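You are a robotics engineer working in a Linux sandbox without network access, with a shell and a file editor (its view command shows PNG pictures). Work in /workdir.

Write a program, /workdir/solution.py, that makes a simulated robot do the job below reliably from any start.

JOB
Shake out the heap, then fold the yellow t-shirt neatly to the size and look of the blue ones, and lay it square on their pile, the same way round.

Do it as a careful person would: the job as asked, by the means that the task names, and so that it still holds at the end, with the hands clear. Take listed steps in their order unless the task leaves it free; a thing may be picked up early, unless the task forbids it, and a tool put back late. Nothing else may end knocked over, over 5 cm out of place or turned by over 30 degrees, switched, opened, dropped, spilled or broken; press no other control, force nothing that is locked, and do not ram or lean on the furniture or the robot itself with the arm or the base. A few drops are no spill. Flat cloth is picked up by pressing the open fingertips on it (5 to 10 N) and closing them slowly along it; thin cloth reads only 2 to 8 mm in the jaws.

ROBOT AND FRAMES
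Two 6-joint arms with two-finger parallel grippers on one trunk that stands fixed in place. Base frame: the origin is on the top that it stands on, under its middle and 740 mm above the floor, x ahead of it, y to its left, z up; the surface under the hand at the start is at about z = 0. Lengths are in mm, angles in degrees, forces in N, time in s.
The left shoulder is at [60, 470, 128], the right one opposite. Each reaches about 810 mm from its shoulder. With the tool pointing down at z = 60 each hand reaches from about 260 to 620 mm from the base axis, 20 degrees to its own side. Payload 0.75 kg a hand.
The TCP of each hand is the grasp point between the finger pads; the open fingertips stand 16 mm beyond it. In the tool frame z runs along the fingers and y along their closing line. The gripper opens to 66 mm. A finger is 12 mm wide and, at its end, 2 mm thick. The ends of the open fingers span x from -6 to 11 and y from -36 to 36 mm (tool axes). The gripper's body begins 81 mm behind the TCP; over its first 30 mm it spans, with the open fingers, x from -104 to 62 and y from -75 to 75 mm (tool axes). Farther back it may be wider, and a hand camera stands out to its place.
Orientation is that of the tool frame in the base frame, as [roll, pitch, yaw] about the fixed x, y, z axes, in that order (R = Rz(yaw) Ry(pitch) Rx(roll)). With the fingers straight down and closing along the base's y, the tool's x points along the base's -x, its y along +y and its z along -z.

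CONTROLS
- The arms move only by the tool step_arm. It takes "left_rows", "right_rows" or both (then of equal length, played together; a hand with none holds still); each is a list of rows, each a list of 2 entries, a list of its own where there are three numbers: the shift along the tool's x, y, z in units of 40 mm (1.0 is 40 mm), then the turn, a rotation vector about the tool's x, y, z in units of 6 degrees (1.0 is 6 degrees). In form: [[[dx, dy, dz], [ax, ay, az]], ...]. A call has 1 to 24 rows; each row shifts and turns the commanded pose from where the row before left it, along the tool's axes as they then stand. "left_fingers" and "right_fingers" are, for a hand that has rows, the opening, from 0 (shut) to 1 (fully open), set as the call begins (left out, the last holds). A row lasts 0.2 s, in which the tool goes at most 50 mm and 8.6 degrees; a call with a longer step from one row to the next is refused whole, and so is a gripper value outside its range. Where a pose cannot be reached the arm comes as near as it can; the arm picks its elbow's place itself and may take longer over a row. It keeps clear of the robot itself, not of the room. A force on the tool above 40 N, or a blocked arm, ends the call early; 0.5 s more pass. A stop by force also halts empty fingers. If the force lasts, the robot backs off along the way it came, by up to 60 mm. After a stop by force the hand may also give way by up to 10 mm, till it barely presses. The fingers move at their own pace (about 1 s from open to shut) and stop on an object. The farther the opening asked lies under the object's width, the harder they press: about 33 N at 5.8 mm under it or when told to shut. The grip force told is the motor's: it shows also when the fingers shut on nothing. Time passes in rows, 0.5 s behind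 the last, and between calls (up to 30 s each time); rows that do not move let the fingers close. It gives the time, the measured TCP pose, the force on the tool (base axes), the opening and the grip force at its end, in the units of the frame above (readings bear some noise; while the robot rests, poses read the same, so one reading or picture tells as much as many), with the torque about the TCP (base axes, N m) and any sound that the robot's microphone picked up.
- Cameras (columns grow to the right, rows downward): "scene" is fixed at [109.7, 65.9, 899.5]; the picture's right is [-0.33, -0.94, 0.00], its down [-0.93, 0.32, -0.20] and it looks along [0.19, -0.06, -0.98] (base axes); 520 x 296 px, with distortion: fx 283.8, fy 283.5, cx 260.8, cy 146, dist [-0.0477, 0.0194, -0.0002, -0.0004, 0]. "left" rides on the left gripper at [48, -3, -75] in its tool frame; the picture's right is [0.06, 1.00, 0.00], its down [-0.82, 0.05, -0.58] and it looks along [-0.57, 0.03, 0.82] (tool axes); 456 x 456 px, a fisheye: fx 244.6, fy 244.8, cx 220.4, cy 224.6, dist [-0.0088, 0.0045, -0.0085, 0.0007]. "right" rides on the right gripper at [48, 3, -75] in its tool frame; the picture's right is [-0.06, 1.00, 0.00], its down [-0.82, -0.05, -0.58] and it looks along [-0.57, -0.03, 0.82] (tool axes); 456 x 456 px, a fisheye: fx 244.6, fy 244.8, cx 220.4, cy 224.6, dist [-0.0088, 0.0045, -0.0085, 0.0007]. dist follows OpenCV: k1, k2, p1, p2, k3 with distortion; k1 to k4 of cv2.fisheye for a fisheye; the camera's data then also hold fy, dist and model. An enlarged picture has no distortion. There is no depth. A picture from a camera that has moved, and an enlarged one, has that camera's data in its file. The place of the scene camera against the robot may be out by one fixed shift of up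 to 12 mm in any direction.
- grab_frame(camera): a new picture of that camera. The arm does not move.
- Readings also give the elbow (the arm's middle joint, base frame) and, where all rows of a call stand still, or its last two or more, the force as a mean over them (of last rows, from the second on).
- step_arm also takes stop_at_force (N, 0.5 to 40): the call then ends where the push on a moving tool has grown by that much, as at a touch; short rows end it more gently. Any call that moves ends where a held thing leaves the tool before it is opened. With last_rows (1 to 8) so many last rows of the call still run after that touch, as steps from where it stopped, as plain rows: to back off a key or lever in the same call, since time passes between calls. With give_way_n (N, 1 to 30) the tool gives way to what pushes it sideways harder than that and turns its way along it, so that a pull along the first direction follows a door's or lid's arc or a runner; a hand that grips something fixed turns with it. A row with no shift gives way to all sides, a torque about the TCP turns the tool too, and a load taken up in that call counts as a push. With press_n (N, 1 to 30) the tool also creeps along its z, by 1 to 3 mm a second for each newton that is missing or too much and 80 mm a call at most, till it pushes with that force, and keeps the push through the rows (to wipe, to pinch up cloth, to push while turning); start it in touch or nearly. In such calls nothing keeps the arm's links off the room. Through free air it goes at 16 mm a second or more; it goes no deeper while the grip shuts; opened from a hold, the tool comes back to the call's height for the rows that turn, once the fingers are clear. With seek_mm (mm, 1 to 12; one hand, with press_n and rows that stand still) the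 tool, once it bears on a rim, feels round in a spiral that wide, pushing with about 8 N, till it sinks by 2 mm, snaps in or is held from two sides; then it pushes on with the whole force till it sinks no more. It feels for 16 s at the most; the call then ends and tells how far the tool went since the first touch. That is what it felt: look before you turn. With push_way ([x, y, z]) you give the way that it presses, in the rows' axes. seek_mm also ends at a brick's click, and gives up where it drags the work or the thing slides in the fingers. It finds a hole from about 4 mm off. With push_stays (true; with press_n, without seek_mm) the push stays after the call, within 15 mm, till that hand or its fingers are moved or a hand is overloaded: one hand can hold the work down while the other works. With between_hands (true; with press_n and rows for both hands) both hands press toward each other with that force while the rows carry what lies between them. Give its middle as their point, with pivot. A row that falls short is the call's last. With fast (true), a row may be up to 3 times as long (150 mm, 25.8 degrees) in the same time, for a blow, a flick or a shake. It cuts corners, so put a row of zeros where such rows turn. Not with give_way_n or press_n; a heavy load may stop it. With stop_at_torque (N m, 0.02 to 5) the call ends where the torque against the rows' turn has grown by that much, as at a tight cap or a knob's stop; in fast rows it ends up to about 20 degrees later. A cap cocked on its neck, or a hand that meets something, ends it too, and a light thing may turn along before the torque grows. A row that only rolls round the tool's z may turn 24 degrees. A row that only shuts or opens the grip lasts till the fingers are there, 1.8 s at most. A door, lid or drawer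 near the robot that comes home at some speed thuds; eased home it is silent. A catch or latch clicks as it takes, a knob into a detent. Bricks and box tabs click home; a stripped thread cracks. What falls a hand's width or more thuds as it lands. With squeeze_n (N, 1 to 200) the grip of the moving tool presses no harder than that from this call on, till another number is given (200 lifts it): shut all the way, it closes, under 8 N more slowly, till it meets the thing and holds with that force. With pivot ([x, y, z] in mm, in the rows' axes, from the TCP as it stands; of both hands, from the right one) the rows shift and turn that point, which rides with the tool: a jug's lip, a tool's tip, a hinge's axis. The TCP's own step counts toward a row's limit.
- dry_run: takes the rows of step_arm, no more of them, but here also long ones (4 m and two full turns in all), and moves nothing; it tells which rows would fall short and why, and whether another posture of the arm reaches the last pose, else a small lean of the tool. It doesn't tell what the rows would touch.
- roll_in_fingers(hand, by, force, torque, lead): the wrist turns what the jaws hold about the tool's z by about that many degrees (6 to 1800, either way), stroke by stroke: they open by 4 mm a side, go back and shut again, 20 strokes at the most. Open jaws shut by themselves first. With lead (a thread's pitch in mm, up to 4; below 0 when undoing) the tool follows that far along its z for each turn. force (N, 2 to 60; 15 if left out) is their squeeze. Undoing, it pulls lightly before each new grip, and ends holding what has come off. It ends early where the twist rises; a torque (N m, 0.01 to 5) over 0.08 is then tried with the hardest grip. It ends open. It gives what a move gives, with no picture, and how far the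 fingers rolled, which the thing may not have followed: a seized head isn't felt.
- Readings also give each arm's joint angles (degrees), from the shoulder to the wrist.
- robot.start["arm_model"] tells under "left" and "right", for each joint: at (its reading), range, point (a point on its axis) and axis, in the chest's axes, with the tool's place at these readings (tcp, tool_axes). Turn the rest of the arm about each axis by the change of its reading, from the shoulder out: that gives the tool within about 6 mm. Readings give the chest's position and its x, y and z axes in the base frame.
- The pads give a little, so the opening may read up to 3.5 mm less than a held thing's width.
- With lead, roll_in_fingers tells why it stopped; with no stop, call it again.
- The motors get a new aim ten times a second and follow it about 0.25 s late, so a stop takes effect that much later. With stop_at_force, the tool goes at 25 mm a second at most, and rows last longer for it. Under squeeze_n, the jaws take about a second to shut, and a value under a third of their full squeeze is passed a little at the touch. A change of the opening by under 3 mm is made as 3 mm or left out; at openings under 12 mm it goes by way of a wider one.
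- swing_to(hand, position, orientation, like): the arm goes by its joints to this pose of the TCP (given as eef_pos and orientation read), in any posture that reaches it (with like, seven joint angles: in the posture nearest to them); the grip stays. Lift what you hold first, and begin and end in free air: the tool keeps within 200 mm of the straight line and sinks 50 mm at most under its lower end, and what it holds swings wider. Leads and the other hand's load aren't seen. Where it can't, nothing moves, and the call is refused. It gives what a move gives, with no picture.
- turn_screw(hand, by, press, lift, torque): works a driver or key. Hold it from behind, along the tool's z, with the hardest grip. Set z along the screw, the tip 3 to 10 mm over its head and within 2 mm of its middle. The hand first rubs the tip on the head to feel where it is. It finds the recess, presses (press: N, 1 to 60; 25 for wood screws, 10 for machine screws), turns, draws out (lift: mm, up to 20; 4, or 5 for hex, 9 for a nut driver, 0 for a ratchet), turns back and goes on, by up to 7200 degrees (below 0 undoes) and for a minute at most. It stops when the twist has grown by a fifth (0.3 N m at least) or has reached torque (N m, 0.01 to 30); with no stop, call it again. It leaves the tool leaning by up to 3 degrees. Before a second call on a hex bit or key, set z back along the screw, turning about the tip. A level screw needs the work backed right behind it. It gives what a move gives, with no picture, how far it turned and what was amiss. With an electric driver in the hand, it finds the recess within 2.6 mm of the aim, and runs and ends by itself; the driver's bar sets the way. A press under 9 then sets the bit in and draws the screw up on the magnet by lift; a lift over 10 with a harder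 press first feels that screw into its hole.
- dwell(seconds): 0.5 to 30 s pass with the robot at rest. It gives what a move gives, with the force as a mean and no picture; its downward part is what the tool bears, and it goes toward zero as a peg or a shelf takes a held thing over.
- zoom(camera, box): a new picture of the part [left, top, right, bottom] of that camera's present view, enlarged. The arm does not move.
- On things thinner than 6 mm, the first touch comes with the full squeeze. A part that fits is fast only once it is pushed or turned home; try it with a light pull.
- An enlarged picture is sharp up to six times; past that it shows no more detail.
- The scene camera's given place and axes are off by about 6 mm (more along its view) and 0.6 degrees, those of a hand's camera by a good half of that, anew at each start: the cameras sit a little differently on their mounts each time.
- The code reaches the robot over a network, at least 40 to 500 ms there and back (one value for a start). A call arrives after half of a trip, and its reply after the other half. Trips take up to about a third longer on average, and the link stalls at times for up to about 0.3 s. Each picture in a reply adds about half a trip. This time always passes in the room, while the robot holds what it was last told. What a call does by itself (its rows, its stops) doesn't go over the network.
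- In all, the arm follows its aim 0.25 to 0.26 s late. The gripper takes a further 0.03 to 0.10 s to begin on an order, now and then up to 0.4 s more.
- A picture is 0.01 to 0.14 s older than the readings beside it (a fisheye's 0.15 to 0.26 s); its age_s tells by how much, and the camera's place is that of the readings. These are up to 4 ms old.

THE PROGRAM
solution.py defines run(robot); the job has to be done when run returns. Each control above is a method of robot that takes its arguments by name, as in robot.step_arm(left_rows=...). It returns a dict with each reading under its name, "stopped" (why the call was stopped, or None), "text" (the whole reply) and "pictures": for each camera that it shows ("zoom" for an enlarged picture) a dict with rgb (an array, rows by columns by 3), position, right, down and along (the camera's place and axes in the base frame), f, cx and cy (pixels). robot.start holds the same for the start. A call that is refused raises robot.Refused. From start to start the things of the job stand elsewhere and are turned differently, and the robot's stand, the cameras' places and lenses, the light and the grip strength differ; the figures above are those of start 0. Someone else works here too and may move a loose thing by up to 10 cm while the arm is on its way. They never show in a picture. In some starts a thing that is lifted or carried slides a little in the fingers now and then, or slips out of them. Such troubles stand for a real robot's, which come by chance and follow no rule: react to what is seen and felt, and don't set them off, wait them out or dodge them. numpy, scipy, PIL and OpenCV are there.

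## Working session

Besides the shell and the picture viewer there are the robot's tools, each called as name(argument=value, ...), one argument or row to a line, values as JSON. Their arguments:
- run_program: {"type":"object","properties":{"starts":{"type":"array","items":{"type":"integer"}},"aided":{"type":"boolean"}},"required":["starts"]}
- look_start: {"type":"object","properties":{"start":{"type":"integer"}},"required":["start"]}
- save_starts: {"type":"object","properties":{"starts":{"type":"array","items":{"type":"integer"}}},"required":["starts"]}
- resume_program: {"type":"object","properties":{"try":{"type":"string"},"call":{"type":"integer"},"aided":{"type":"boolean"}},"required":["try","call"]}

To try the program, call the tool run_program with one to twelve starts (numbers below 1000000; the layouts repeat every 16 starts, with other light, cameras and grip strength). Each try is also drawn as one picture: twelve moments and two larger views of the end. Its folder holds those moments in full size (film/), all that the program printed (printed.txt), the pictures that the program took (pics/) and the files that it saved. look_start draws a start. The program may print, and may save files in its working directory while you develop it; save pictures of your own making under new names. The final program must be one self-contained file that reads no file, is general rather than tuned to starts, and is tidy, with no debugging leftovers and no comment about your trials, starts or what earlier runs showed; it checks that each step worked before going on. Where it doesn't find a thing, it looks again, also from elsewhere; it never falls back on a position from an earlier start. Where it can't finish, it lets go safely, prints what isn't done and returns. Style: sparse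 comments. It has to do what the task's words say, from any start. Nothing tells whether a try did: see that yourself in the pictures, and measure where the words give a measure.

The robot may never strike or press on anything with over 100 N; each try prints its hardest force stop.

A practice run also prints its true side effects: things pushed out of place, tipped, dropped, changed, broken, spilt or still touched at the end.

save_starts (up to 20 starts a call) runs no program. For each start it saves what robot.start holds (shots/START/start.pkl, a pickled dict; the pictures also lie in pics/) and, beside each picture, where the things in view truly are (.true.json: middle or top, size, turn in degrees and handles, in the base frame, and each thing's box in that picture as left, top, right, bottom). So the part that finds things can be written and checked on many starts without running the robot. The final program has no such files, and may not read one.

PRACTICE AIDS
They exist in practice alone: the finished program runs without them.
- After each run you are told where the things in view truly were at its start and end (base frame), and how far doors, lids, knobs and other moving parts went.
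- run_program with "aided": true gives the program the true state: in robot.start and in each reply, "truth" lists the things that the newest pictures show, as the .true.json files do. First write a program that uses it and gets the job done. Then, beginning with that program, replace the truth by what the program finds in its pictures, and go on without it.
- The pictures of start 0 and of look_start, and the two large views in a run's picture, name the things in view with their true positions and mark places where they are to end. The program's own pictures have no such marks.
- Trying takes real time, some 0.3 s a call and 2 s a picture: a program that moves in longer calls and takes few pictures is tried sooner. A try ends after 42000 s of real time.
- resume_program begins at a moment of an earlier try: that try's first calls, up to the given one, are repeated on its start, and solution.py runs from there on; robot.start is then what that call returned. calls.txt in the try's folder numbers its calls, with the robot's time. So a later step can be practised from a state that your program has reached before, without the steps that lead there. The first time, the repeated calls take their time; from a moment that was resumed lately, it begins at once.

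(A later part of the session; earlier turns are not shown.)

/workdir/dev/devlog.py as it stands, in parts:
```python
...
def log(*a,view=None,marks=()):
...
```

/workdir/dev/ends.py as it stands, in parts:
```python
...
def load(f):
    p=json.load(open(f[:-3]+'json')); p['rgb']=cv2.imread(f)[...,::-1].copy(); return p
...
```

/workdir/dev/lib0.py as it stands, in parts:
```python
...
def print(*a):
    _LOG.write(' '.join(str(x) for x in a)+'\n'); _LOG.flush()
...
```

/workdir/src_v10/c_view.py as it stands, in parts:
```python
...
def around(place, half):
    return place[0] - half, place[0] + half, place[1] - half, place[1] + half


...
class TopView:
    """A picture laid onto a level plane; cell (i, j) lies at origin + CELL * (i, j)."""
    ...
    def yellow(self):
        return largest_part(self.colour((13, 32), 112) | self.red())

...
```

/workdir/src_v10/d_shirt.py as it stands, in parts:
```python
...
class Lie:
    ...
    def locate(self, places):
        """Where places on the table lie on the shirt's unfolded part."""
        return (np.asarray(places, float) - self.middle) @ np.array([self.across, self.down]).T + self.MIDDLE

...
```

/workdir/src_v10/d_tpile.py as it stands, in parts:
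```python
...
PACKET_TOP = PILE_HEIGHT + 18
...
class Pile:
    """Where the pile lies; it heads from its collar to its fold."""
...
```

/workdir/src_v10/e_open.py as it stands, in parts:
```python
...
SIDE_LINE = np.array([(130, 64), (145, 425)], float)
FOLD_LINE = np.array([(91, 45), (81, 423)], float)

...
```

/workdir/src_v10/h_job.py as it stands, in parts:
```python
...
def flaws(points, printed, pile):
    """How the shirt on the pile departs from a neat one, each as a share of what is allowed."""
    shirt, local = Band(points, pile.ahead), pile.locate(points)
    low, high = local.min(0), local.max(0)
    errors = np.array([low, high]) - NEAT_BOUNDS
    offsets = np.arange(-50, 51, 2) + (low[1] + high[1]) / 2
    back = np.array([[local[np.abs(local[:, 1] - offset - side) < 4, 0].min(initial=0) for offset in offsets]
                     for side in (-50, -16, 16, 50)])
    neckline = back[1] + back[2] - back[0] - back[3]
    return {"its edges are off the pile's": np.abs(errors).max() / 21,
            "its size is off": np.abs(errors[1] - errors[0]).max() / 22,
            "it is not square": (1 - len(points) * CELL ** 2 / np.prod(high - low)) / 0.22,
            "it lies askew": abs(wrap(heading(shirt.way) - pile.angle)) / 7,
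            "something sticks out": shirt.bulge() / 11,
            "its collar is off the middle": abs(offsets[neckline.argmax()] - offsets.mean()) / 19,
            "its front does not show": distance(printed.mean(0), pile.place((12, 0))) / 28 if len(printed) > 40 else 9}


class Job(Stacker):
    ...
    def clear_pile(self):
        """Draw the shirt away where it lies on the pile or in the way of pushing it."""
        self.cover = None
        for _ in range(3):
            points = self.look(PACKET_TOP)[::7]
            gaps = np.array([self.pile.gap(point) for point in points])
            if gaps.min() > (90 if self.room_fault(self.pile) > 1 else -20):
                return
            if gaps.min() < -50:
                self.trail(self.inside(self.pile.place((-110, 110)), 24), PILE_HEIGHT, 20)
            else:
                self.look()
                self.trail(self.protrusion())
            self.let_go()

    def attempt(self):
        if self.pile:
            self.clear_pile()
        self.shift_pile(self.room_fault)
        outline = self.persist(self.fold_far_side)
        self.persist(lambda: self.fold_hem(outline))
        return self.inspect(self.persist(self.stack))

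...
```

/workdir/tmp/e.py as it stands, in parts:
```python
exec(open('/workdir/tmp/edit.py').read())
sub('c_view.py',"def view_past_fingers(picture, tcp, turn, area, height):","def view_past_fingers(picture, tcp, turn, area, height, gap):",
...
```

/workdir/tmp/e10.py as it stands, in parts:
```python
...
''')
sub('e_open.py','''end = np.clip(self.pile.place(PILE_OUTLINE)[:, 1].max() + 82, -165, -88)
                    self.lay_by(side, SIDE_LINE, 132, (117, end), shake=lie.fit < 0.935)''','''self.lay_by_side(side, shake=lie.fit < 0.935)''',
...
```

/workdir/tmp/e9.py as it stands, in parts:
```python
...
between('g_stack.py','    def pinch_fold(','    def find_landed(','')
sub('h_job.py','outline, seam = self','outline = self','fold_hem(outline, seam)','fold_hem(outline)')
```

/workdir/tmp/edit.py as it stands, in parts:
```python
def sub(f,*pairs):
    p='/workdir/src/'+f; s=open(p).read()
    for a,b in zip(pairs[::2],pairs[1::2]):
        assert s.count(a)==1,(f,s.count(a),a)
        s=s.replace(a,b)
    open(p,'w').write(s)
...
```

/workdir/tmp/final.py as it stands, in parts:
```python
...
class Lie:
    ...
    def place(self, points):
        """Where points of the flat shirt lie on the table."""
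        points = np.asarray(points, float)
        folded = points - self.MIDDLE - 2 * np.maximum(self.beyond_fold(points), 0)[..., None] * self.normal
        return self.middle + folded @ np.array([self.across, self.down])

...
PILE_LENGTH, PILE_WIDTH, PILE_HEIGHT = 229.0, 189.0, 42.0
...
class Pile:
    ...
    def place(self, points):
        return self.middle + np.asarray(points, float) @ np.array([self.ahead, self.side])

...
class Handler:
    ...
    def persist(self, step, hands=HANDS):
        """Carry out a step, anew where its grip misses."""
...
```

View /workdir/tmp/m.png

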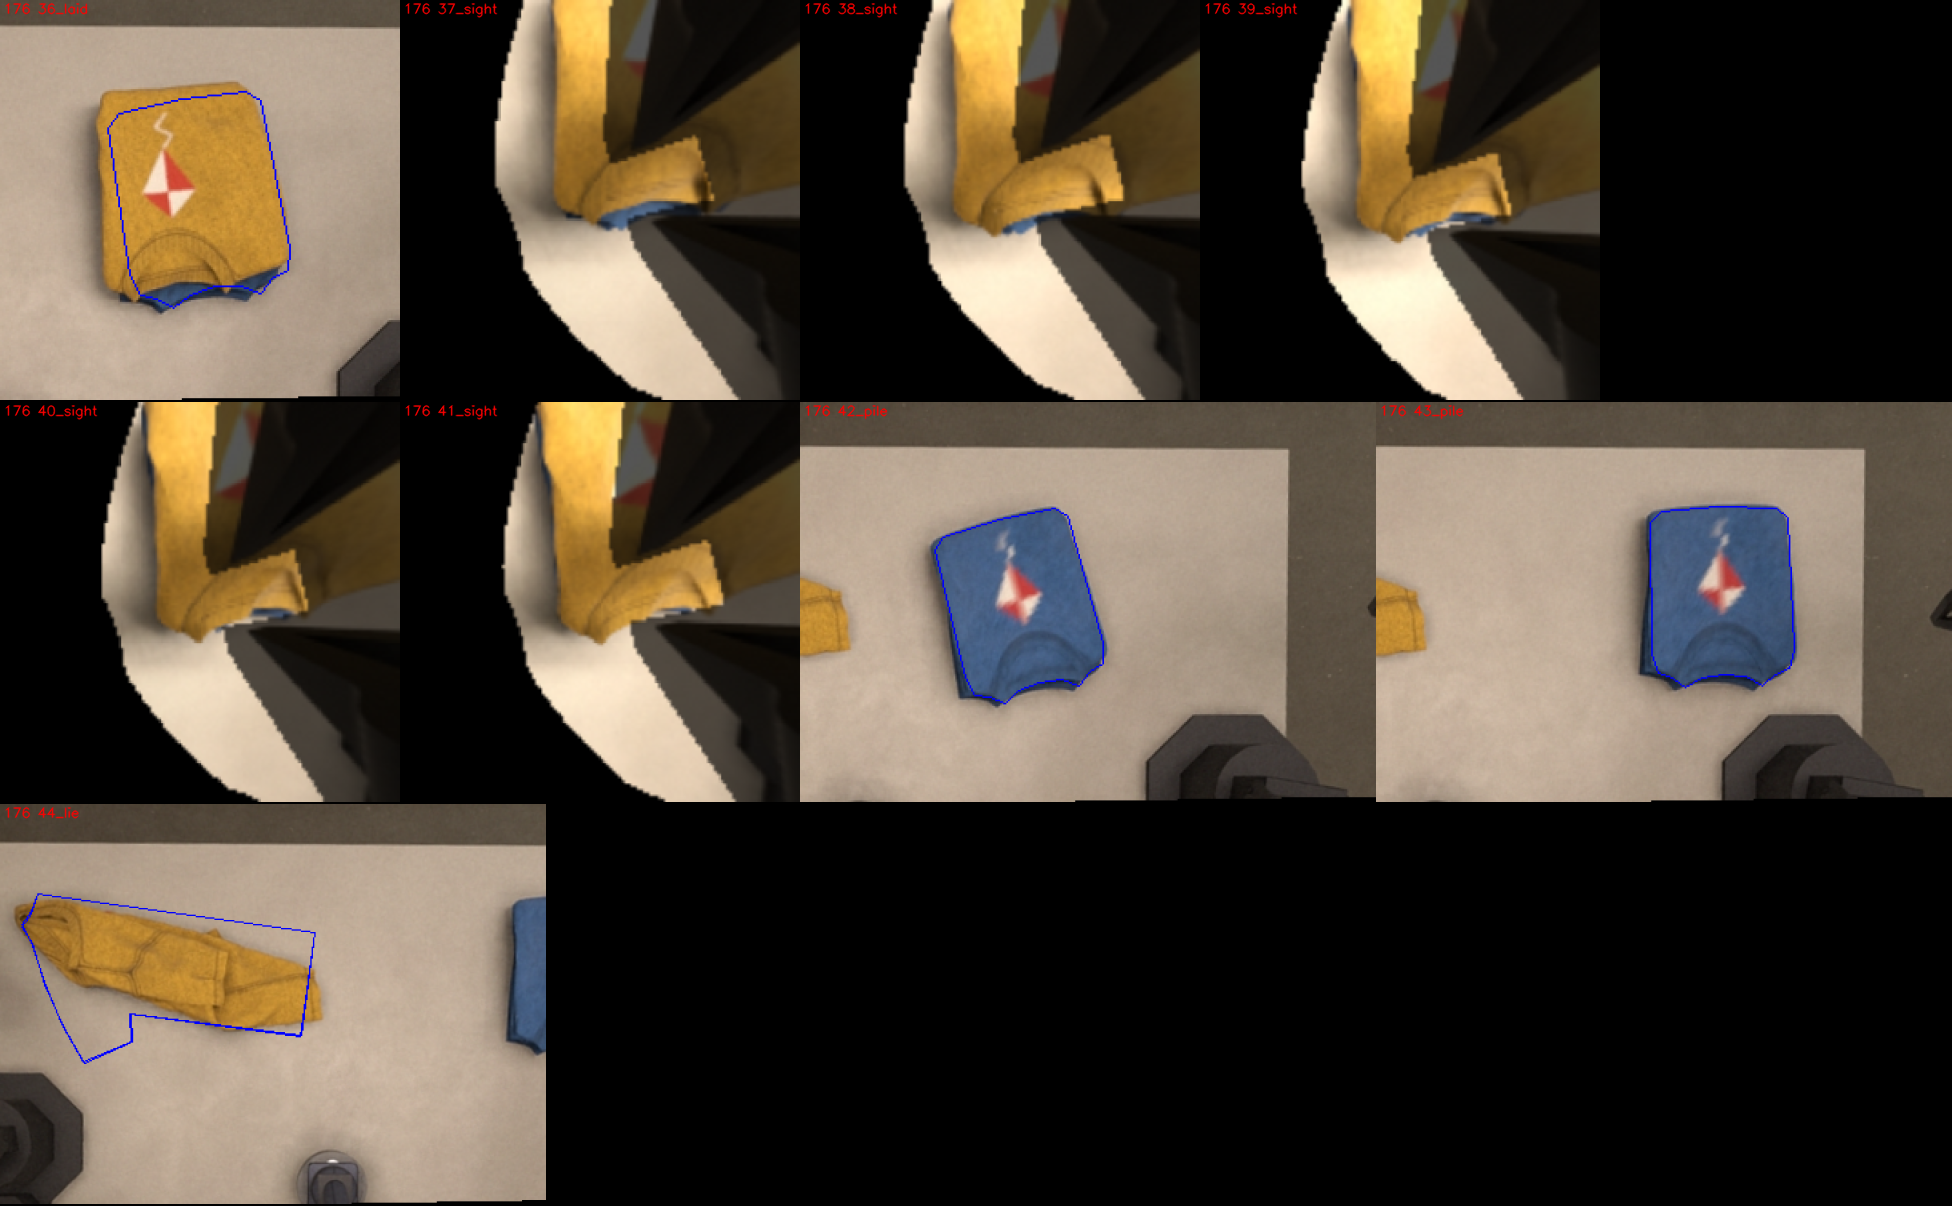

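```bash
cd /workdir; cat > dev/col.py <<'E'
import sys,glob,re,pickle,cv2,numpy as np
for f in sorted(glob.glob('/workdir/src/*.py')): exec(open(f).read())
np.set_printoptions(suppress=True,linewidth=200)
A=[]
for run in sys.argv[1:]:
  for d in sorted(glob.glob('/workdir/runs/%03d_*'%int(run)),key=lambda d:int(d.split('start')[-1])):
    R=pickle.load(open(d+'/rec.pkl','rb')); L=open(d+'/log.txt').read(); s=int(d.split('start')[-1])
    for m in re.finditer(r'<v(\d+)> laid (.*)',L):
        pre=L[:m.start()]
        P=Pile(*map(float,re.findall(r'bare \[ *([-\d.]+) +([-\d.]+)\] ([-\d]+)',pre)[-1]))
        rs=[r for r in R if r['v']==int(m.group(1))-2]
        view=TopView(rs[0]['pic'],around(P.middle,220),PACKET_TOP); local=P.locate(view.places[view.yellow()])
        low,high=local.min(0),local.max(0); offsets=np.arange(-50,51,2)+(low[1]+high[1])/2
        back=np.array([[local[np.abs(local[:,1]-o-side)<4,0].min(initial=0) for o in offsets] for side in (-50,-16,16,50)])
        neck=offsets[(back[1]+back[2]-back[0]-back[3]).argmax()]
        sh=local[np.abs(local[:,0]-low[0]-45)<8,1]
        e=[float(x) for x in re.findall(r'> lie \[[^\]]*\] \S+ \S+ \S+ \[([^\]]*)\]',pre)[-1].split()]
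        w=eval(re.findall(r'> strip \d+ (\[[^\]]*\])',pre)[-1])
        A.append([s,*e,*w,neck-offsets.mean(),sh.max()-neck,neck-sh.min()])
A=np.array(A); print('start etop ehem w70 w220 w400 collar left right'); print(A.round().astype(int)); print(A.mean(0).round(1)); print(A.std(0).round(1)); print(np.corrcoef(A.T)[6:].round(2))
E
python3 dev/col.py 50 51
```

```text
start etop ehem w70 w220 w400 collar left right
[[160   2   7 185 175 163   0  92  93]
 [161   1  -3 185 174 162   2  89  98]
 [162   4   3 186 176 168   4  97 103]
 [164   5  -5 180 168 167  12  81 105]
 [166  -8   3 186 169 156  -2 104 100]
 [168   9  -2 168 164 164  -8  91  85]
 [169   0   8 175 169 159  -4  95  88]
 [170   5  -2 177 171 171  -6 105  96]
 [170   8   4 169 161 164   4  95 103]
 [171   7  -3 187 175 162  24  73 123]
 [171   3  -7 179 173 165  12  80 103]
 [173  -4   0 179 167 160   4  90 100]
 [174  11  -3 177 167 160  12  80 105]
 [175   5  -9 179 172 167   4  94 112]
 [175  12   0 171 167 170  -4  97 106]
 [175   6  -7 175 169 171   4  93 106]
 [176  12   7 187 173 166  22  83 125]
 [176   6  -7 188 176 166  10  85 105]
 [178  -3  -2 188 177 162   4  92  97]
 [179  16   6 165 159 161   4  87  96]
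 [180  -2  -8 176 163 164 -10 101  85]
 [181   6  -1 178 172 171  -2 108 106]
 [181   1   2 175 174 166  -2  94  91]
 [182   5  11 188 171 163  10  91 110]
 [183   3 -17 182 174 172   6  95 108]
 [186   5  -6 166 163 166  -8  99  85]
 [187   9  -8 178 167 165  18  79 116]
 [187   0  -2 179 167 160  10  87 105]
 [188  -1  -3 177 167 161   8  94 110]
 [190   1   0 182 168 161  -2  95  88]
 [191   0   2 186 175 169 -18 119  83]]
[175.8   4.   -1.4 179.1 169.8 164.6   3.5  92.4 101.2]
[ 8.5  5.1  5.9  6.5  4.7  4.   9.1  9.2 10.5]
[[-0.09  0.32 -0.09  0.33  0.18 -0.17  1.   -0.85  0.87]
 [ 0.22 -0.38  0.12 -0.07  0.02  0.32 -0.85  1.   -0.56]
 [-0.04  0.36 -0.12  0.35  0.24  0.11  0.87 -0.56  1.  ]]
```

```bash
cd /workdir; python3 - <<'E'
exec(open('/workdir/tmp/edit.py').read())
sub('h_job.py','self.pile.place((-110, 110)), 24), PILE_HEIGHT, 20)','self.pile.place((-110, 110)), 30 + 14 * self.misses), PILE_HEIGHT, 20)')
sub('h_job.py','''        if self.pile:
            self.clear_pile()''','''        if self.pile:
            self.persist(self.clear_pile)''')
sub('h_job.py','offsets.mean()) / 19','offsets.mean()) / 21')
sub('e_open.py','[(91, 45), (81, 423)]','[(93, 45), (81, 423)]')
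E
cp -r src src_v11; python3 dev/final.py; cp solution.py final_v11.py; python3 -m pyflakes solution.py 2>&1 | head; sed -n 40,235p solution.py
```

```text
1316 lines; 0 long
python3.13: No module named pyflakes
def distance(a, b):
    return float(np.linalg.norm(np.asarray(a)[:2] - np.asarray(b)[:2]))


# ---------------------------------------------------------------- arms

SHOULDER = {"left": np.array([60.0, 470.0, 128.0]), "right": np.array([60.0, -470.0, 128.0])}
UPPER_ARM, FOREARM, WRIST_TO_TIP, TCP_TO_TIP = 306.0, 300.0, 216.0, 16.0
LONGEST_SPAN = 588.0
ROW_TURN, ROLL_RANGE = 8.2, 167.0
UPRIGHT = dict.fromkeys(HANDS, (0.0, 0.0))
PARK = {"left": (270.0, 500.0, 170.0), "right": (270.0, -500.0, 210.0)}


def bearing(hand, tips):
    d = np.asarray(tips, float)[..., :2] - SHOULDER[hand][:2]
    return np.degrees(np.arctan2(d[..., 1], d[..., 0]))


def free_yaw(hand, place, angle):
    """The angle as a yaw within the wrist's range at that place."""
    return float(bearing(hand, place) + wrap(angle - bearing(hand, place)))


def tool_axis(leans):
    """The fingers' direction for a lean: a level vector that points where the tips point, its length in degrees."""
    angle = np.linalg.norm(leans, axis=-1, keepdims=True) + 1e-9
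    return np.concatenate([leans / angle * np.sin(np.radians(angle)), -np.cos(np.radians(angle))], axis=-1)


def posture(hand, tips, axis):
    """Shoulder-to-wrist length, the upper arm's rise and the forearm's direction for these fingertips."""
    wrist = tips - SHOULDER[hand] - WRIST_TO_TIP * axis
    out, span = np.linalg.norm(wrist[..., :2], axis=-1), np.linalg.norm(wrist, axis=-1)
    cosine = (UPPER_ARM ** 2 + span ** 2 - FOREARM ** 2) / (2 * UPPER_ARM * span)
    rise = np.arctan2(wrist[..., 2], out) + np.arccos(np.clip(cosine, -1, 1))
    elbow = UPPER_ARM * np.concatenate([wrist[..., :2] * (np.cos(rise) / out)[..., None], np.sin(rise)[..., None]], -1)
    return span, np.degrees(rise), (wrist - elbow) / FOREARM


def reaching_leans(hand, tips, wanted=(0.0, 0.0)):
    """The wanted leans, with as much outward lean added as each place needs; NaN where none reaches it."""
    tips = np.atleast_2d(tips)
    leans = np.reshape(wanted, (-1, 1, 2)) + np.arange(131.0)[:, None] * along(bearing(hand, tips)).T[:, None]
    axis = tool_axis(leans)
    span, rise, forearm = posture(hand, tips[:, None], axis)
    ok = (span < LONGEST_SPAN) & (rise > 13) & (np.sum(forearm * axis, axis=-1) > -0.45)
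    return np.where(ok.any(1)[:, None], leans[np.arange(len(tips)), ok.argmax(1)], np.nan)


def tool_poses(hand, tips, leans, yaws, twists):
    """TCP places and tool rotations for rows of fingertip places, leans, yaws and small extra turns."""
    out, toward, axis = bearing(hand, tips), np.degrees(np.arctan2(leans[:, 1], leans[:, 0])), tool_axis(leans)

    def turned(yaw):
        return Rotation.from_euler("ZYZ", np.c_[toward, 180 - np.linalg.norm(leans, axis=1), toward - yaw], degrees=True)

    hinge, closing = np.cross(posture(hand, tips, axis)[2], axis), turned(out).apply([0, 1, 0])
    roll = np.degrees(np.arctan2(np.sum(np.cross(hinge, closing) * axis, axis=1), np.sum(hinge * closing, axis=1)))
    middle = out + np.clip(wrap(roll, 180), -60, 60)
    turns = Rotation.from_rotvec(twists) * turned(np.clip(yaws, middle - ROLL_RANGE, middle + ROLL_RANGE))
    return tips - turns.apply([0, 0, TCP_TO_TIP]), turns


class Arms:
    """Moves the fingertips along ways given in the scene camera's frame."""

    def __init__(self, robot):
        self.robot = robot
        self.readings = dict(robot.start)
        self.offset = {h: np.zeros(3) for h in HANDS}
        self.command = {h: self.pose(h) for h in HANDS}
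        self.yaw = {h: heading(-self.pose(h)[1].apply([1, 0, 0])) for h in HANDS}
        self.lean = {h: np.zeros(2) for h in HANDS}
        self.berth = 202.0

    def pose(self, hand):
        return (np.array(self.readings[hand + "_eef_pos"], float),
                Rotation.from_euler("xyz", self.readings[hand + "_orientation"], degrees=True))

    def tip(self, hand, commanded=False):
        tcp, turn = self.command[hand] if commanded else self.pose(hand)
        return tcp + turn.apply([0, 0, TCP_TO_TIP]) - self.offset[hand]

    def lag(self, hand):
        """How far the soft joints leave the fingertips behind their command."""
        return self.tip(hand, True) - self.tip(hand)

    def scene_error(self):
        """What has to be added to a place in the scene camera's frame to get the true one."""
        return np.mean(list(self.offset.values()), axis=0)[:2]

    def pair_up(self):
        """Give both hands one offset, so that they stay as far apart while they turn together; gives their places."""
        self.offset["left"][:2] = self.offset["right"][:2] = self.scene_error()
        return [self.tip(hand)[:2] for hand in HANDS]

    def first_reaching(self, hand, place, leans):
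        """The index of the first lean with which the hand reaches a place on the table."""
        needed = reaching_leans(hand, [self.offset[hand] + (*place, 14)] * len(leans), leans)
        return np.argmax(np.linalg.norm(needed - leans, axis=1) < 0.5)

    def width(self, hand):
        return self.readings[hand + "_grip_width"]

    def clock(self):
        return self.readings["time_s"]

    def play(self, poses, fingers=None, **options):
        count = len(next(iter(poses.values())))
        for first in range(0, count, 24):
            call = dict(options)
            for hand, path in poses.items():
                call[hand + "_rows"] = [self._row(hand, *pose) for pose in path[first:first + 24]]
                if fingers is not None:
                    call[hand + "_fingers"] = fingers
            try:
                reply = self.robot.step_arm(**call)
            except self.robot.Refused as refusal:
                reply = {"stopped": f"refused: {refusal}"}
            self.readings.update(reply)
            trouble = reply["stopped"] or next((k for k in reply if "out of reach" in k), None)
            for hand in poses:
                if trouble or "press_n" in options or np.linalg.norm(self.lag(hand)) > 40:
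                    self.command[hand] = self.pose(hand)
            if trouble:
                raise Setback(trouble)

    def _row(self, hand, tcp, turn):
        last_tcp, last_turn = self.command[hand]
        self.command[hand] = (tcp, turn)
        return [(last_turn.inv().apply(tcp - last_tcp) / 40).tolist(),
                ((last_turn.inv() * turn).as_rotvec(degrees=True) / 6).tolist()]

    def stay(self, hands, rows=1, fingers=None, **options):
        self.play({h: [self.command[h]] * rows for h in hands}, fingers, **options)

    def round_base(self, hand, tips, leans):
        """The places, moved outward as far as the fingers and the gripper need to pass the arm's own base."""
        nearest = np.interp(tips[:, 2:], (0, 120, 260), (self.berth, 175, 130))
        for back in (0, 100):
            out = (tips - back * tool_axis(leans) - SHOULDER[hand]) * (1, 1, 0)
            tips = tips + out * np.maximum(nearest / np.linalg.norm(out, axis=1, keepdims=True) - 1, 0)
        return tips

    def move(self, ways, yaws=None, fingers=None, pace=48.0, rest=0, leans=None, **options):
        """Take each hand through its list of places, in step, turning it to its yaw on the way."""
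        ways = {h: np.vstack([self.tip(h, True), way]) + self.offset[h] for h, way in ways.items()}
        legs = np.max([np.linalg.norm(np.diff(way, axis=0), axis=1) for way in ways.values()], axis=0)
        knots = np.r_[0, np.cumsum(legs + 0.01)]
        share = np.linspace(0, 1, int(knots[-1] / 6) + 20)
        tracks, effort = {}, 1e-6
        for hand, way in ways.items():
            tips = np.stack([np.interp(share * knots[-1], knots, column) for column in way.T], axis=1)
            wanted = self.lean[hand] + np.outer(share, (leans or self.lean)[hand] - self.lean[hand])
            tips[1:] = self.round_base(hand, tips, wanted)[1:]
            lean = reaching_leans(hand, tips, wanted)
            beyond = np.isnan(lean[:, 0])
            if beyond[len(beyond) // 4:].any():
                raise Setback(f"the {hand} hand cannot reach {way[-1].round()}")
            lean[beyond] = lean[~beyond][0]
            yaw = self.yaw[hand] + share * ((yaws or self.yaw)[hand] - self.yaw[hand])
            first = tool_poses(hand, tips[:1], lean[:1], yaw[:1], np.zeros((1, 3)))[1][0]
            twists = np.outer(1 - share, (self.command[hand][1] * first.inv()).as_rotvec())
            tracks[hand] = np.c_[tips, lean, yaw, twists]
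            tcps, turns = tool_poses(hand, tips, lean, yaw, twists)
            effort = np.maximum(effort, np.linalg.norm(np.diff(tcps, axis=0), axis=1) / pace)
            effort = np.maximum(effort, np.degrees((turns[:-1].inv() * turns[1:]).magnitude()) / ROW_TURN)
        effort = np.r_[0, np.cumsum(effort)]
        marks = np.r_[np.linspace(0, effort[-1], int(effort[-1]) + 2)[1:], [effort[-1]] * rest]
        poses = {}
        for hand, track in tracks.items():
            rows = np.stack([np.interp(marks, effort, column) for column in track.T], axis=1)
            tcps, turns = tool_poses(hand, rows[:, :3], rows[:, 3:5], rows[:, 5], rows[:, 6:])
            poses[hand] = [(tcps[i], turns[i]) for i in range(len(marks))]
            self.yaw[hand] = rows[-1, 5]
            self.lean[hand] = np.asarray((leans or self.lean)[hand], float)
        self.play(poses, fingers, **options)

    def shake(self, hands, stroke):
        swings = (0.8, 1.0, 0.2, 0.0, 0.8, 1.0, 0.2, 0.0, 0.0)
        self.play({h: [(self.command[h][0] + k * np.asarray(stroke), self.command[h][1]) for k in swings]
                   for h in hands}, fast=True)

    def park(self, hands=HANDS):
        ways = {}
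        for hand in hands:
            x, y, z = self.tip(hand)
            if distance((x, y), PARK[hand]) > 30:
                ways[hand] = [(x, y, max(z, 110)), PARK[hand]]
        if ways:
            self.move(ways, {"left": -30.0, "right": 30.0}, leans=UPRIGHT)


# ---------------------------------------------------------------- pictures
```

run_program(
  starts=[193,194,195,197,199,200,201,202,203,205,206,207],
)

```text
start 193: the program ran to its end; ended at 1064 s after 503 calls; force stops 0; side effects: none; picture: runs/052_start193/film.png
truly, at the start (base frame, mm): yellow t-shirt middle [252.0, -30.0, 35.0], its own corners (two of the hem, then the upper outer ends) [[208.0, -23.0, 1.0], [258.0, -3.0, 2.0], [368.0, -21.0, 1.0], [212.0, -88.0, 1.0]], the middle of its top edge [282.0, -31.0, 56.0], 18% lying open; folded blue t-shirt middle [339.0, -425.0, 31.0], turned 81.0 degrees; folded blue t-shirt middle [329.0, -422.0, 10.0], turned 79.0 degrees
truly, at the end (base frame, mm): yellow t-shirt middle [360.0, -424.0, 57.0], its own corners (two of the hem, then the upper outer ends) [[281.0, -492.0, 54.0], [299.0, -385.0, 64.0], [312.0, -463.0, 67.0], [295.0, -400.0, 59.0]], the middle of its top edge [255.0, -438.0, 44.0], 26% lying open; folded blue t-shirt middle [346.0, -435.0, 31.0], turned 94.0 degrees; folded blue t-shirt middle [333.0, -441.0, 10.0], turned 94.0 degrees
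Starting over, as the shirt lies on the pile, but its size is off
Looking again: the shirt is still bunched
Starting over, as the shirt is not folded and stacked: the shirt does not lie open

start 194: the program ran to its end; ended at 240 s after 120 calls; force stops 0; side effects: none; picture: runs/052_start194/film.png
truly, at the start (base frame, mm): yellow t-shirt middle [274.0, -33.0, 32.0], its own corners (two of the hem, then the upper outer ends) [[270.0, 46.0, 1.0], [278.0, -26.0, 1.0], [176.0, -82.0, 1.0], [351.0, 22.0, 1.0]], the middle of its top edge [252.0, -117.0, 5.0], 21% lying open; folded blue t-shirt middle [305.0, -359.0, 31.0], turned 115.0 degrees; folded blue t-shirt middle [298.0, -365.0, 10.0], turned 112.0 degrees
truly, at the end (base frame, mm): yellow t-shirt middle [315.0, -352.0, 55.0], its own corners (two of the hem, then the upper outer ends) [[239.0, -439.0, 46.0], [207.0, -352.0, 48.0], [300.0, -408.0, 55.0], [281.0, -338.0, 48.0]], the middle of its top edge [219.0, -397.0, 43.0], 27% lying open; folded blue t-shirt middle [305.0, -364.0, 31.0], turned 118.0 degrees; folded blue t-shirt middle [298.0, -364.0, 10.0], turned 115.0 degrees

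start 195: the program ran to its end; ended at 498 s after 255 calls; force stops 0; side effects: none; picture: runs/052_start195/film.png
truly, at the start (base frame, mm): yellow t-shirt middle [224.0, 17.0, 32.0], its own corners (two of the hem, then the upper outer ends) [[220.0, 96.0, 1.0], [228.0, 24.0, 1.0], [126.0, -32.0, 1.0], [301.0, 72.0, 1.0]], the middle of its top edge [202.0, -67.0, 5.0], 21% lying open; folded blue t-shirt middle [325.0, -299.0, 31.0], turned 111.0 degrees; folded blue t-shirt middle [317.0, -307.0, 10.0], turned 108.0 degrees
truly, at the end (base frame, mm): yellow t-shirt middle [348.0, -280.0, 56.0], its own corners (two of the hem, then the upper outer ends) [[287.0, -346.0, 43.0], [251.0, -257.0, 43.0], [319.0, -345.0, 68.0], [295.0, -263.0, 56.0]], the middle of its top edge [256.0, -342.0, 43.0], 27% lying open; folded blue t-shirt middle [337.0, -282.0, 31.0], turned 118.0 degrees; folded blue t-shirt middle [329.0, -285.0, 10.0], turned 115.0 degrees
Looking again: the shirt is still bunched
Looking again: the shirt is still bunched
Gripping again: the right hand has not got all the cloth
Gripping again: the right hand has not got all the cloth

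start 197: the program ran to its end; ended at 366 s after 212 calls; force stops 0; side effects: none; picture: runs/052_start197/film.png
truly, at the start (base frame, mm): yellow t-shirt middle [202.0, 20.0, 35.0], its own corners (two of the hem, then the upper outer ends) [[158.0, 27.0, 1.0], [208.0, 47.0, 2.0], [318.0, 29.0, 1.0], [162.0, -38.0, 1.0]], the middle of its top edge [232.0, 19.0, 56.0], 18% lying open; folded blue t-shirt middle [330.0, -344.0, 31.0], turned 85.0 degrees; folded blue t-shirt middle [320.0, -343.0, 10.0], turned 83.0 degrees
truly, at the end (base frame, mm): yellow t-shirt middle [345.0, -355.0, 56.0], its own corners (two of the hem, then the upper outer ends) [[247.0, -414.0, 51.0], [265.0, -298.0, 45.0], [303.0, -422.0, 73.0], [295.0, -326.0, 48.0]], the middle of its top edge [231.0, -343.0, 44.0], 27% lying open; folded blue t-shirt middle [338.0, -355.0, 31.0], turned 89.0 degrees; folded blue t-shirt middle [327.0, -357.0, 10.0], turned 87.0 degrees
Gripping again: the right hand has not got all the cloth
Starting over, as the shirt is not folded and stacked: the sides are not folded neatly

start 199: the program ran to its end; ended at 258 s after 149 calls; force stops 0; side effects: none; picture: runs/052_start199/film.png
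truly, at the start (base frame, mm): yellow t-shirt middle [256.0, -27.0, 32.0], its own corners (two of the hem, then the upper outer ends) [[260.0, -106.0, 1.0], [252.0, -34.0, 1.0], [354.0, 22.0, 1.0], [179.0, -82.0, 1.0]], the middle of its top edge [278.0, 57.0, 5.0], 21% lying open; folded blue t-shirt middle [304.0, -425.0, 31.0], turned 100.0 degrees; folded blue t-shirt middle [293.0, -437.0, 10.0], turned 98.0 degrees
truly, at the end (base frame, mm): yellow t-shirt middle [314.0, -415.0, 56.0], its own corners (two of the hem, then the upper outer ends) [[257.0, -485.0, 43.0], [207.0, -393.0, 43.0], [304.0, -472.0, 69.0], [278.0, -406.0, 46.0]], the middle of its top edge [210.0, -462.0, 42.0], 27% lying open; folded blue t-shirt middle [314.0, -416.0, 31.0], turned 115.0 degrees; folded blue t-shirt middle [305.0, -420.0, 10.0], turned 113.0 degrees

start 200: the program ran to its end; ended at 294 s after 148 calls; force stops 0; side effects: none; picture: runs/052_start200/film.png
truly, at the start (base frame, mm): yellow t-shirt middle [252.0, 20.0, 35.0], its own corners (two of the hem, then the upper outer ends) [[208.0, 27.0, 1.0], [258.0, 47.0, 2.0], [368.0, 29.0, 1.0], [212.0, -38.0, 1.0]], the middle of its top edge [282.0, 19.0, 56.0], 18% lying open; folded blue t-shirt middle [268.0, -294.0, 31.0], turned 123.0 degrees; folded blue t-shirt middle [263.0, -299.0, 10.0], turned 120.0 degrees
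truly, at the end (base frame, mm): yellow t-shirt middle [281.0, -259.0, 55.0], its own corners (two of the hem, then the upper outer ends) [[229.0, -350.0, 51.0], [187.0, -294.0, 54.0], [275.0, -339.0, 66.0], [238.0, -247.0, 53.0]], the middle of its top edge [195.0, -321.0, 45.0], 26% lying open; folded blue t-shirt middle [272.0, -267.0, 31.0], turned 129.0 degrees; folded blue t-shirt middle [269.0, -273.0, 10.0], turned 126.0 degrees
Pushing again: right hand out of reach, approached as far as the arm can

start 201: the program ran to its end; ended at 737 s after 355 calls; force stops 0; side effects: none; picture: runs/052_start201/film.png
truly, at the start (base frame, mm): yellow t-shirt middle [252.0, -30.0, 35.0], its own corners (two of the hem, then the upper outer ends) [[208.0, -23.0, 1.0], [258.0, -3.0, 2.0], [368.0, -21.0, 1.0], [212.0, -88.0, 1.0]], the middle of its top edge [282.0, -31.0, 56.0], 18% lying open; folded blue t-shirt middle [306.0, -360.0, 31.0], turned 86.0 degrees; folded blue t-shirt middle [296.0, -359.0, 10.0], turned 84.0 degrees
truly, at the end (base frame, mm): yellow t-shirt middle [324.0, -348.0, 57.0], its own corners (two of the hem, then the upper outer ends) [[248.0, -390.0, 45.0], [237.0, -349.0, 57.0], [287.0, -424.0, 60.0], [284.0, -315.0, 51.0]], the middle of its top edge [219.0, -362.0, 43.0], 25% lying open; folded blue t-shirt middle [312.0, -350.0, 31.0], turned 97.0 degrees; folded blue t-shirt middle [301.0, -360.0, 10.0], turned 97.0 degrees
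Starting over, as the shirt lies on the pile, but its collar is off the middle

start 202: the program ran to its end; ended at 266 s after 136 calls; force stops 0; side effects: none; picture: runs/052_start202/film.png
truly, at the start (base frame, mm): yellow t-shirt middle [202.0, 20.0, 35.0], its own corners (two of the hem, then the upper outer ends) [[158.0, 27.0, 1.0], [208.0, 47.0, 2.0], [318.0, 29.0, 1.0], [162.0, -38.0, 1.0]], the middle of its top edge [232.0, 19.0, 56.0], 18% lying open; folded blue t-shirt middle [283.0, -318.0, 31.0], turned 118.0 degrees; folded blue t-shirt middle [276.0, -323.0, 10.0], turned 115.0 degrees
truly, at the end (base frame, mm): yellow t-shirt middle [298.0, -298.0, 54.0], its own corners (two of the hem, then the upper outer ends) [[243.0, -403.0, 46.0], [193.0, -326.0, 44.0], [293.0, -360.0, 56.0], [269.0, -289.0, 46.0]], the middle of its top edge [216.0, -368.0, 44.0], 27% lying open; folded blue t-shirt middle [291.0, -306.0, 31.0], turned 129.0 degrees; folded blue t-shirt middle [287.0, -311.0, 10.0], turned 127.0 degrees
Gripping again: the left hand has not got all the cloth

start 203: the program ran to its end; ended at 247 s after 124 calls; force stops 0; side effects: none; picture: runs/052_start203/film.png
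truly, at the start (base frame, mm): yellow t-shirt middle [252.0, -30.0, 35.0], its own corners (two of the hem, then the upper outer ends) [[208.0, -23.0, 1.0], [258.0, -3.0, 2.0], [368.0, -21.0, 1.0], [212.0, -88.0, 1.0]], the middle of its top edge [282.0, -31.0, 56.0], 18% lying open; folded blue t-shirt middle [316.0, -422.0, 31.0], turned 79.0 degrees; folded blue t-shirt middle [306.0, -420.0, 10.0], turned 76.0 degrees
truly, at the end (base frame, mm): yellow t-shirt middle [322.0, -425.0, 55.0], its own corners (two of the hem, then the upper outer ends) [[243.0, -464.0, 63.0], [237.0, -368.0, 55.0], [266.0, -471.0, 68.0], [294.0, -382.0, 49.0]], the middle of its top edge [210.0, -424.0, 43.0], 27% lying open; folded blue t-shirt middle [312.0, -423.0, 31.0], turned 87.0 degrees; folded blue t-shirt middle [302.0, -423.0, 10.0], turned 85.0 degrees

start 205: the program ran to its end; ended at 235 s after 123 calls; force stops 0; side effects: none; picture: runs/052_start205/film.png
truly, at the start (base frame, mm): yellow t-shirt middle [274.0, 17.0, 32.0], its own corners (two of the hem, then the upper outer ends) [[270.0, 96.0, 1.0], [278.0, 24.0, 1.0], [176.0, -32.0, 1.0], [351.0, 72.0, 1.0]], the middle of its top edge [252.0, -67.0, 5.0], 21% lying open; folded blue t-shirt middle [273.0, -326.0, 31.0], turned 93.0 degrees; folded blue t-shirt middle [261.0, -332.0, 10.0], turned 90.0 degrees
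truly, at the end (base frame, mm): yellow t-shirt middle [286.0, -319.0, 54.0], its own corners (two of the hem, then the upper outer ends) [[185.0, -380.0, 52.0], [187.0, -253.0, 49.0], [259.0, -348.0, 58.0], [233.0, -283.0, 47.0]], the middle of its top edge [177.0, -324.0, 43.0], 28% lying open; folded blue t-shirt middle [278.0, -326.0, 31.0], turned 95.0 degrees; folded blue t-shirt middle [265.0, -333.0, 10.0], turned 92.0 degrees

start 206: the program ran to its end; ended at 1274 s after 675 calls; force stops 0; side effects: none; picture: runs/052_start206/film.png
truly, at the start (base frame, mm): yellow t-shirt middle [206.0, 23.0, 32.0], its own corners (two of the hem, then the upper outer ends) [[210.0, -56.0, 1.0], [202.0, 16.0, 1.0], [304.0, 72.0, 1.0], [129.0, -32.0, 1.0]], the middle of its top edge [228.0, 107.0, 5.0], 21% lying open; folded blue t-shirt middle [325.0, -353.0, 31.0], turned 88.0 degrees; folded blue t-shirt middle [315.0, -353.0, 10.0], turned 85.0 degrees
truly, at the end (base frame, mm): yellow t-shirt middle [311.0, -350.0, 55.0], its own corners (two of the hem, then the upper outer ends) [[208.0, -382.0, 45.0], [215.0, -283.0, 45.0], [265.0, -394.0, 59.0], [279.0, -318.0, 46.0]], the middle of its top edge [205.0, -353.0, 46.0], 27% lying open; folded blue t-shirt middle [309.0, -344.0, 31.0], turned 93.0 degrees; folded blue t-shirt middle [296.0, -351.0, 10.0], turned 94.0 degrees
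Starting over, as the shirt is not folded and stacked: the sides are not folded neatly
Gripping again: the left hand has not got all the cloth
Starting over, as the shirt is not folded and stacked: left hand out of reach, approached as far as the arm can
Starting over, as the shirt lies on the pile, but it lies askew
Looking again: the shirt is still bunched
Starting over, as the shirt lies on the pile, but its size is off
Looking again: the shirt is still bunched

start 207: the program ran to its end; ended at 231 s after 123 calls; force stops 0; side effects: none; picture: runs/052_start207/film.png
truly, at the start (base frame, mm): yellow t-shirt middle [228.0, 20.0, 35.0], its own corners (two of the hem, then the upper outer ends) [[272.0, 13.0, 1.0], [222.0, -7.0, 2.0], [112.0, 10.0, 1.0], [268.0, 78.0, 1.0]], the middle of its top edge [198.0, 21.0, 56.0], 18% lying open; folded blue t-shirt middle [254.0, -301.0, 31.0], turned 86.0 degrees; folded blue t-shirt middle [244.0, -301.0, 10.0], turned 84.0 degrees
truly, at the end (base frame, mm): yellow t-shirt middle [263.0, -290.0, 56.0], its own corners (two of the hem, then the upper outer ends) [[180.0, -357.0, 46.0], [174.0, -265.0, 45.0], [219.0, -357.0, 71.0], [239.0, -264.0, 49.0]], the middle of its top edge [149.0, -305.0, 43.0], 26% lying open; folded blue t-shirt middle [259.0, -289.0, 31.0], turned 98.0 degrees; folded blue t-shirt middle [247.0, -299.0, 10.0], turned 95.0 degrees
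```

```bash
cd /workdir; cat dev/ends.py; python3 dev/ends.py 52
```

```text
import sys,glob,json,cv2,numpy as np
for f in sorted(glob.glob('/workdir/src/*.py')): exec(open(f).read())
def load(f):
    p=json.load(open(f[:-3]+'json')); p['rgb']=cv2.imread(f)[...,::-1].copy(); return p
ims=[]
for d in sorted(glob.glob('/workdir/runs/%03d_*'%int(sys.argv[1])),key=lambda d:int(d.split('start')[-1])):
    best=None
    for f in sorted(glob.glob(d+'/pics/*_zoom.png'),key=lambda f:int(f.split('/')[-1].split('_')[0]))[::-1][:12]:
        p=load(f); v=TopView(p,(60,560,-640,80),60.); y=v.yellow(); r=(v.red()&y).sum()
        if y.sum()*4<25000 or r<40:
            if best: break
            continue
        c=v.places[y].mean(0); dark=(v.rgb.max(-1)[(np.linalg.norm(v.places-c,axis=-1)<135)&v.seen]<70).mean()
        if best is None or (c[1]>best[0][1]-8 and dark<0.12): best=(c,p,f)
    if best is None: print(d,'none'); continue
    c,p,f=best; CELL=0.8; v=TopView(p,around(c,170),60.); y=v.yellow(); (_,_),(w,h),a=cv2.minAreaRect(v.places[y].astype('f4')); fill=y.sum()*CELL**2/w/h; CELL=2.0
    im=np.ascontiguousarray(v.rgb[::-1,::-1,::-1])[:424,:424].copy(); cv2.putText(im,f"{d.split('start')[-1]} {f.split('/')[-1][:3]} {max(w,h):.0f}x{min(w,h):.0f} fill {fill:.2f}",(3,18),0,0.6,(0,0,0),2); ims.append(im)
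while len(ims)%4: ims.append(ims[0]*0)
cv2.imwrite('/workdir/tmp/m.png',np.vstack([np.hstack(ims[i:i+4]) for i in range(0,len(ims),4)]))
```

View /workdir/tmp/m.png

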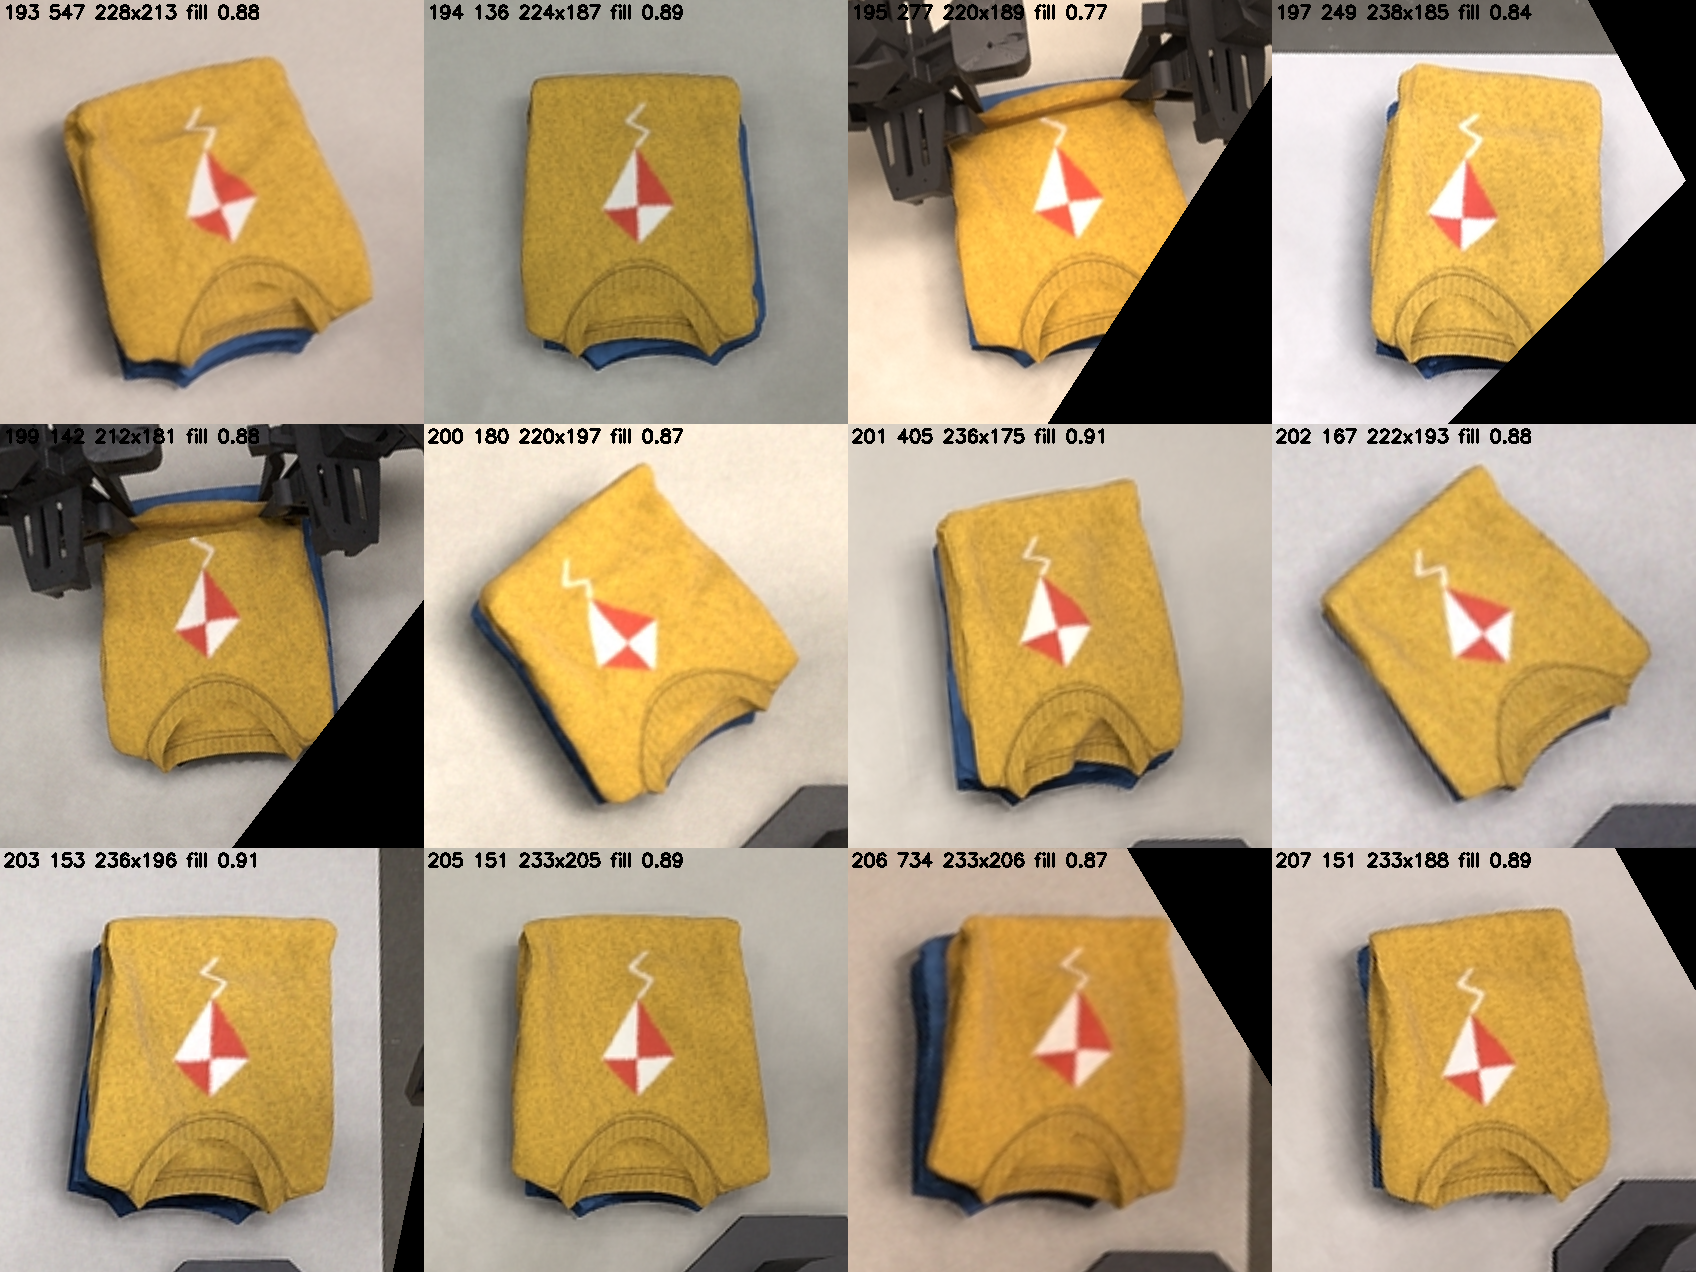

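```bash
cd /workdir; ls runs/052_start193/film; python3 - <<'E'
import cv2,glob,numpy as np
for f in sorted(glob.glob('/workdir/runs/052_start193/film/*')): print(f,cv2.imread(f).shape if f.endswith('png') else '')
print(cv2.imread('/workdir/runs/052_start193/film.png').shape)
E
```

```text
00_0s.png
01_35s.png
02_70s.png
03_115s.png
04_172s.png
05_247s.png
06_348s.png
07_483s.png
08_666s.png
09_780s.png
10_914s.png
11_1064s.png
/workdir/runs/052_start193/film/00_0s.png (400, 640, 3)
/workdir/runs/052_start193/film/01_35s.png (400, 640, 3)
/workdir/runs/052_start193/film/02_70s.png (400, 640, 3)
/workdir/runs/052_start193/film/03_115s.png (400, 640, 3)
/workdir/runs/052_start193/film/04_172s.png (400, 640, 3)
/workdir/runs/052_start193/film/05_247s.png (400, 640, 3)
/workdir/runs/052_start193/film/06_348s.png (400, 640, 3)
/workdir/runs/052_start193/film/07_483s.png (400, 640, 3)
/workdir/runs/052_start193/film/08_666s.png (400, 640, 3)
/workdir/runs/052_start193/film/09_780s.png (400, 640, 3)
/workdir/runs/052_start193/film/10_914s.png (400, 640, 3)
/workdir/runs/052_start193/film/11_1064s.png (400, 640, 3)
(1000, 1280, 3)
```

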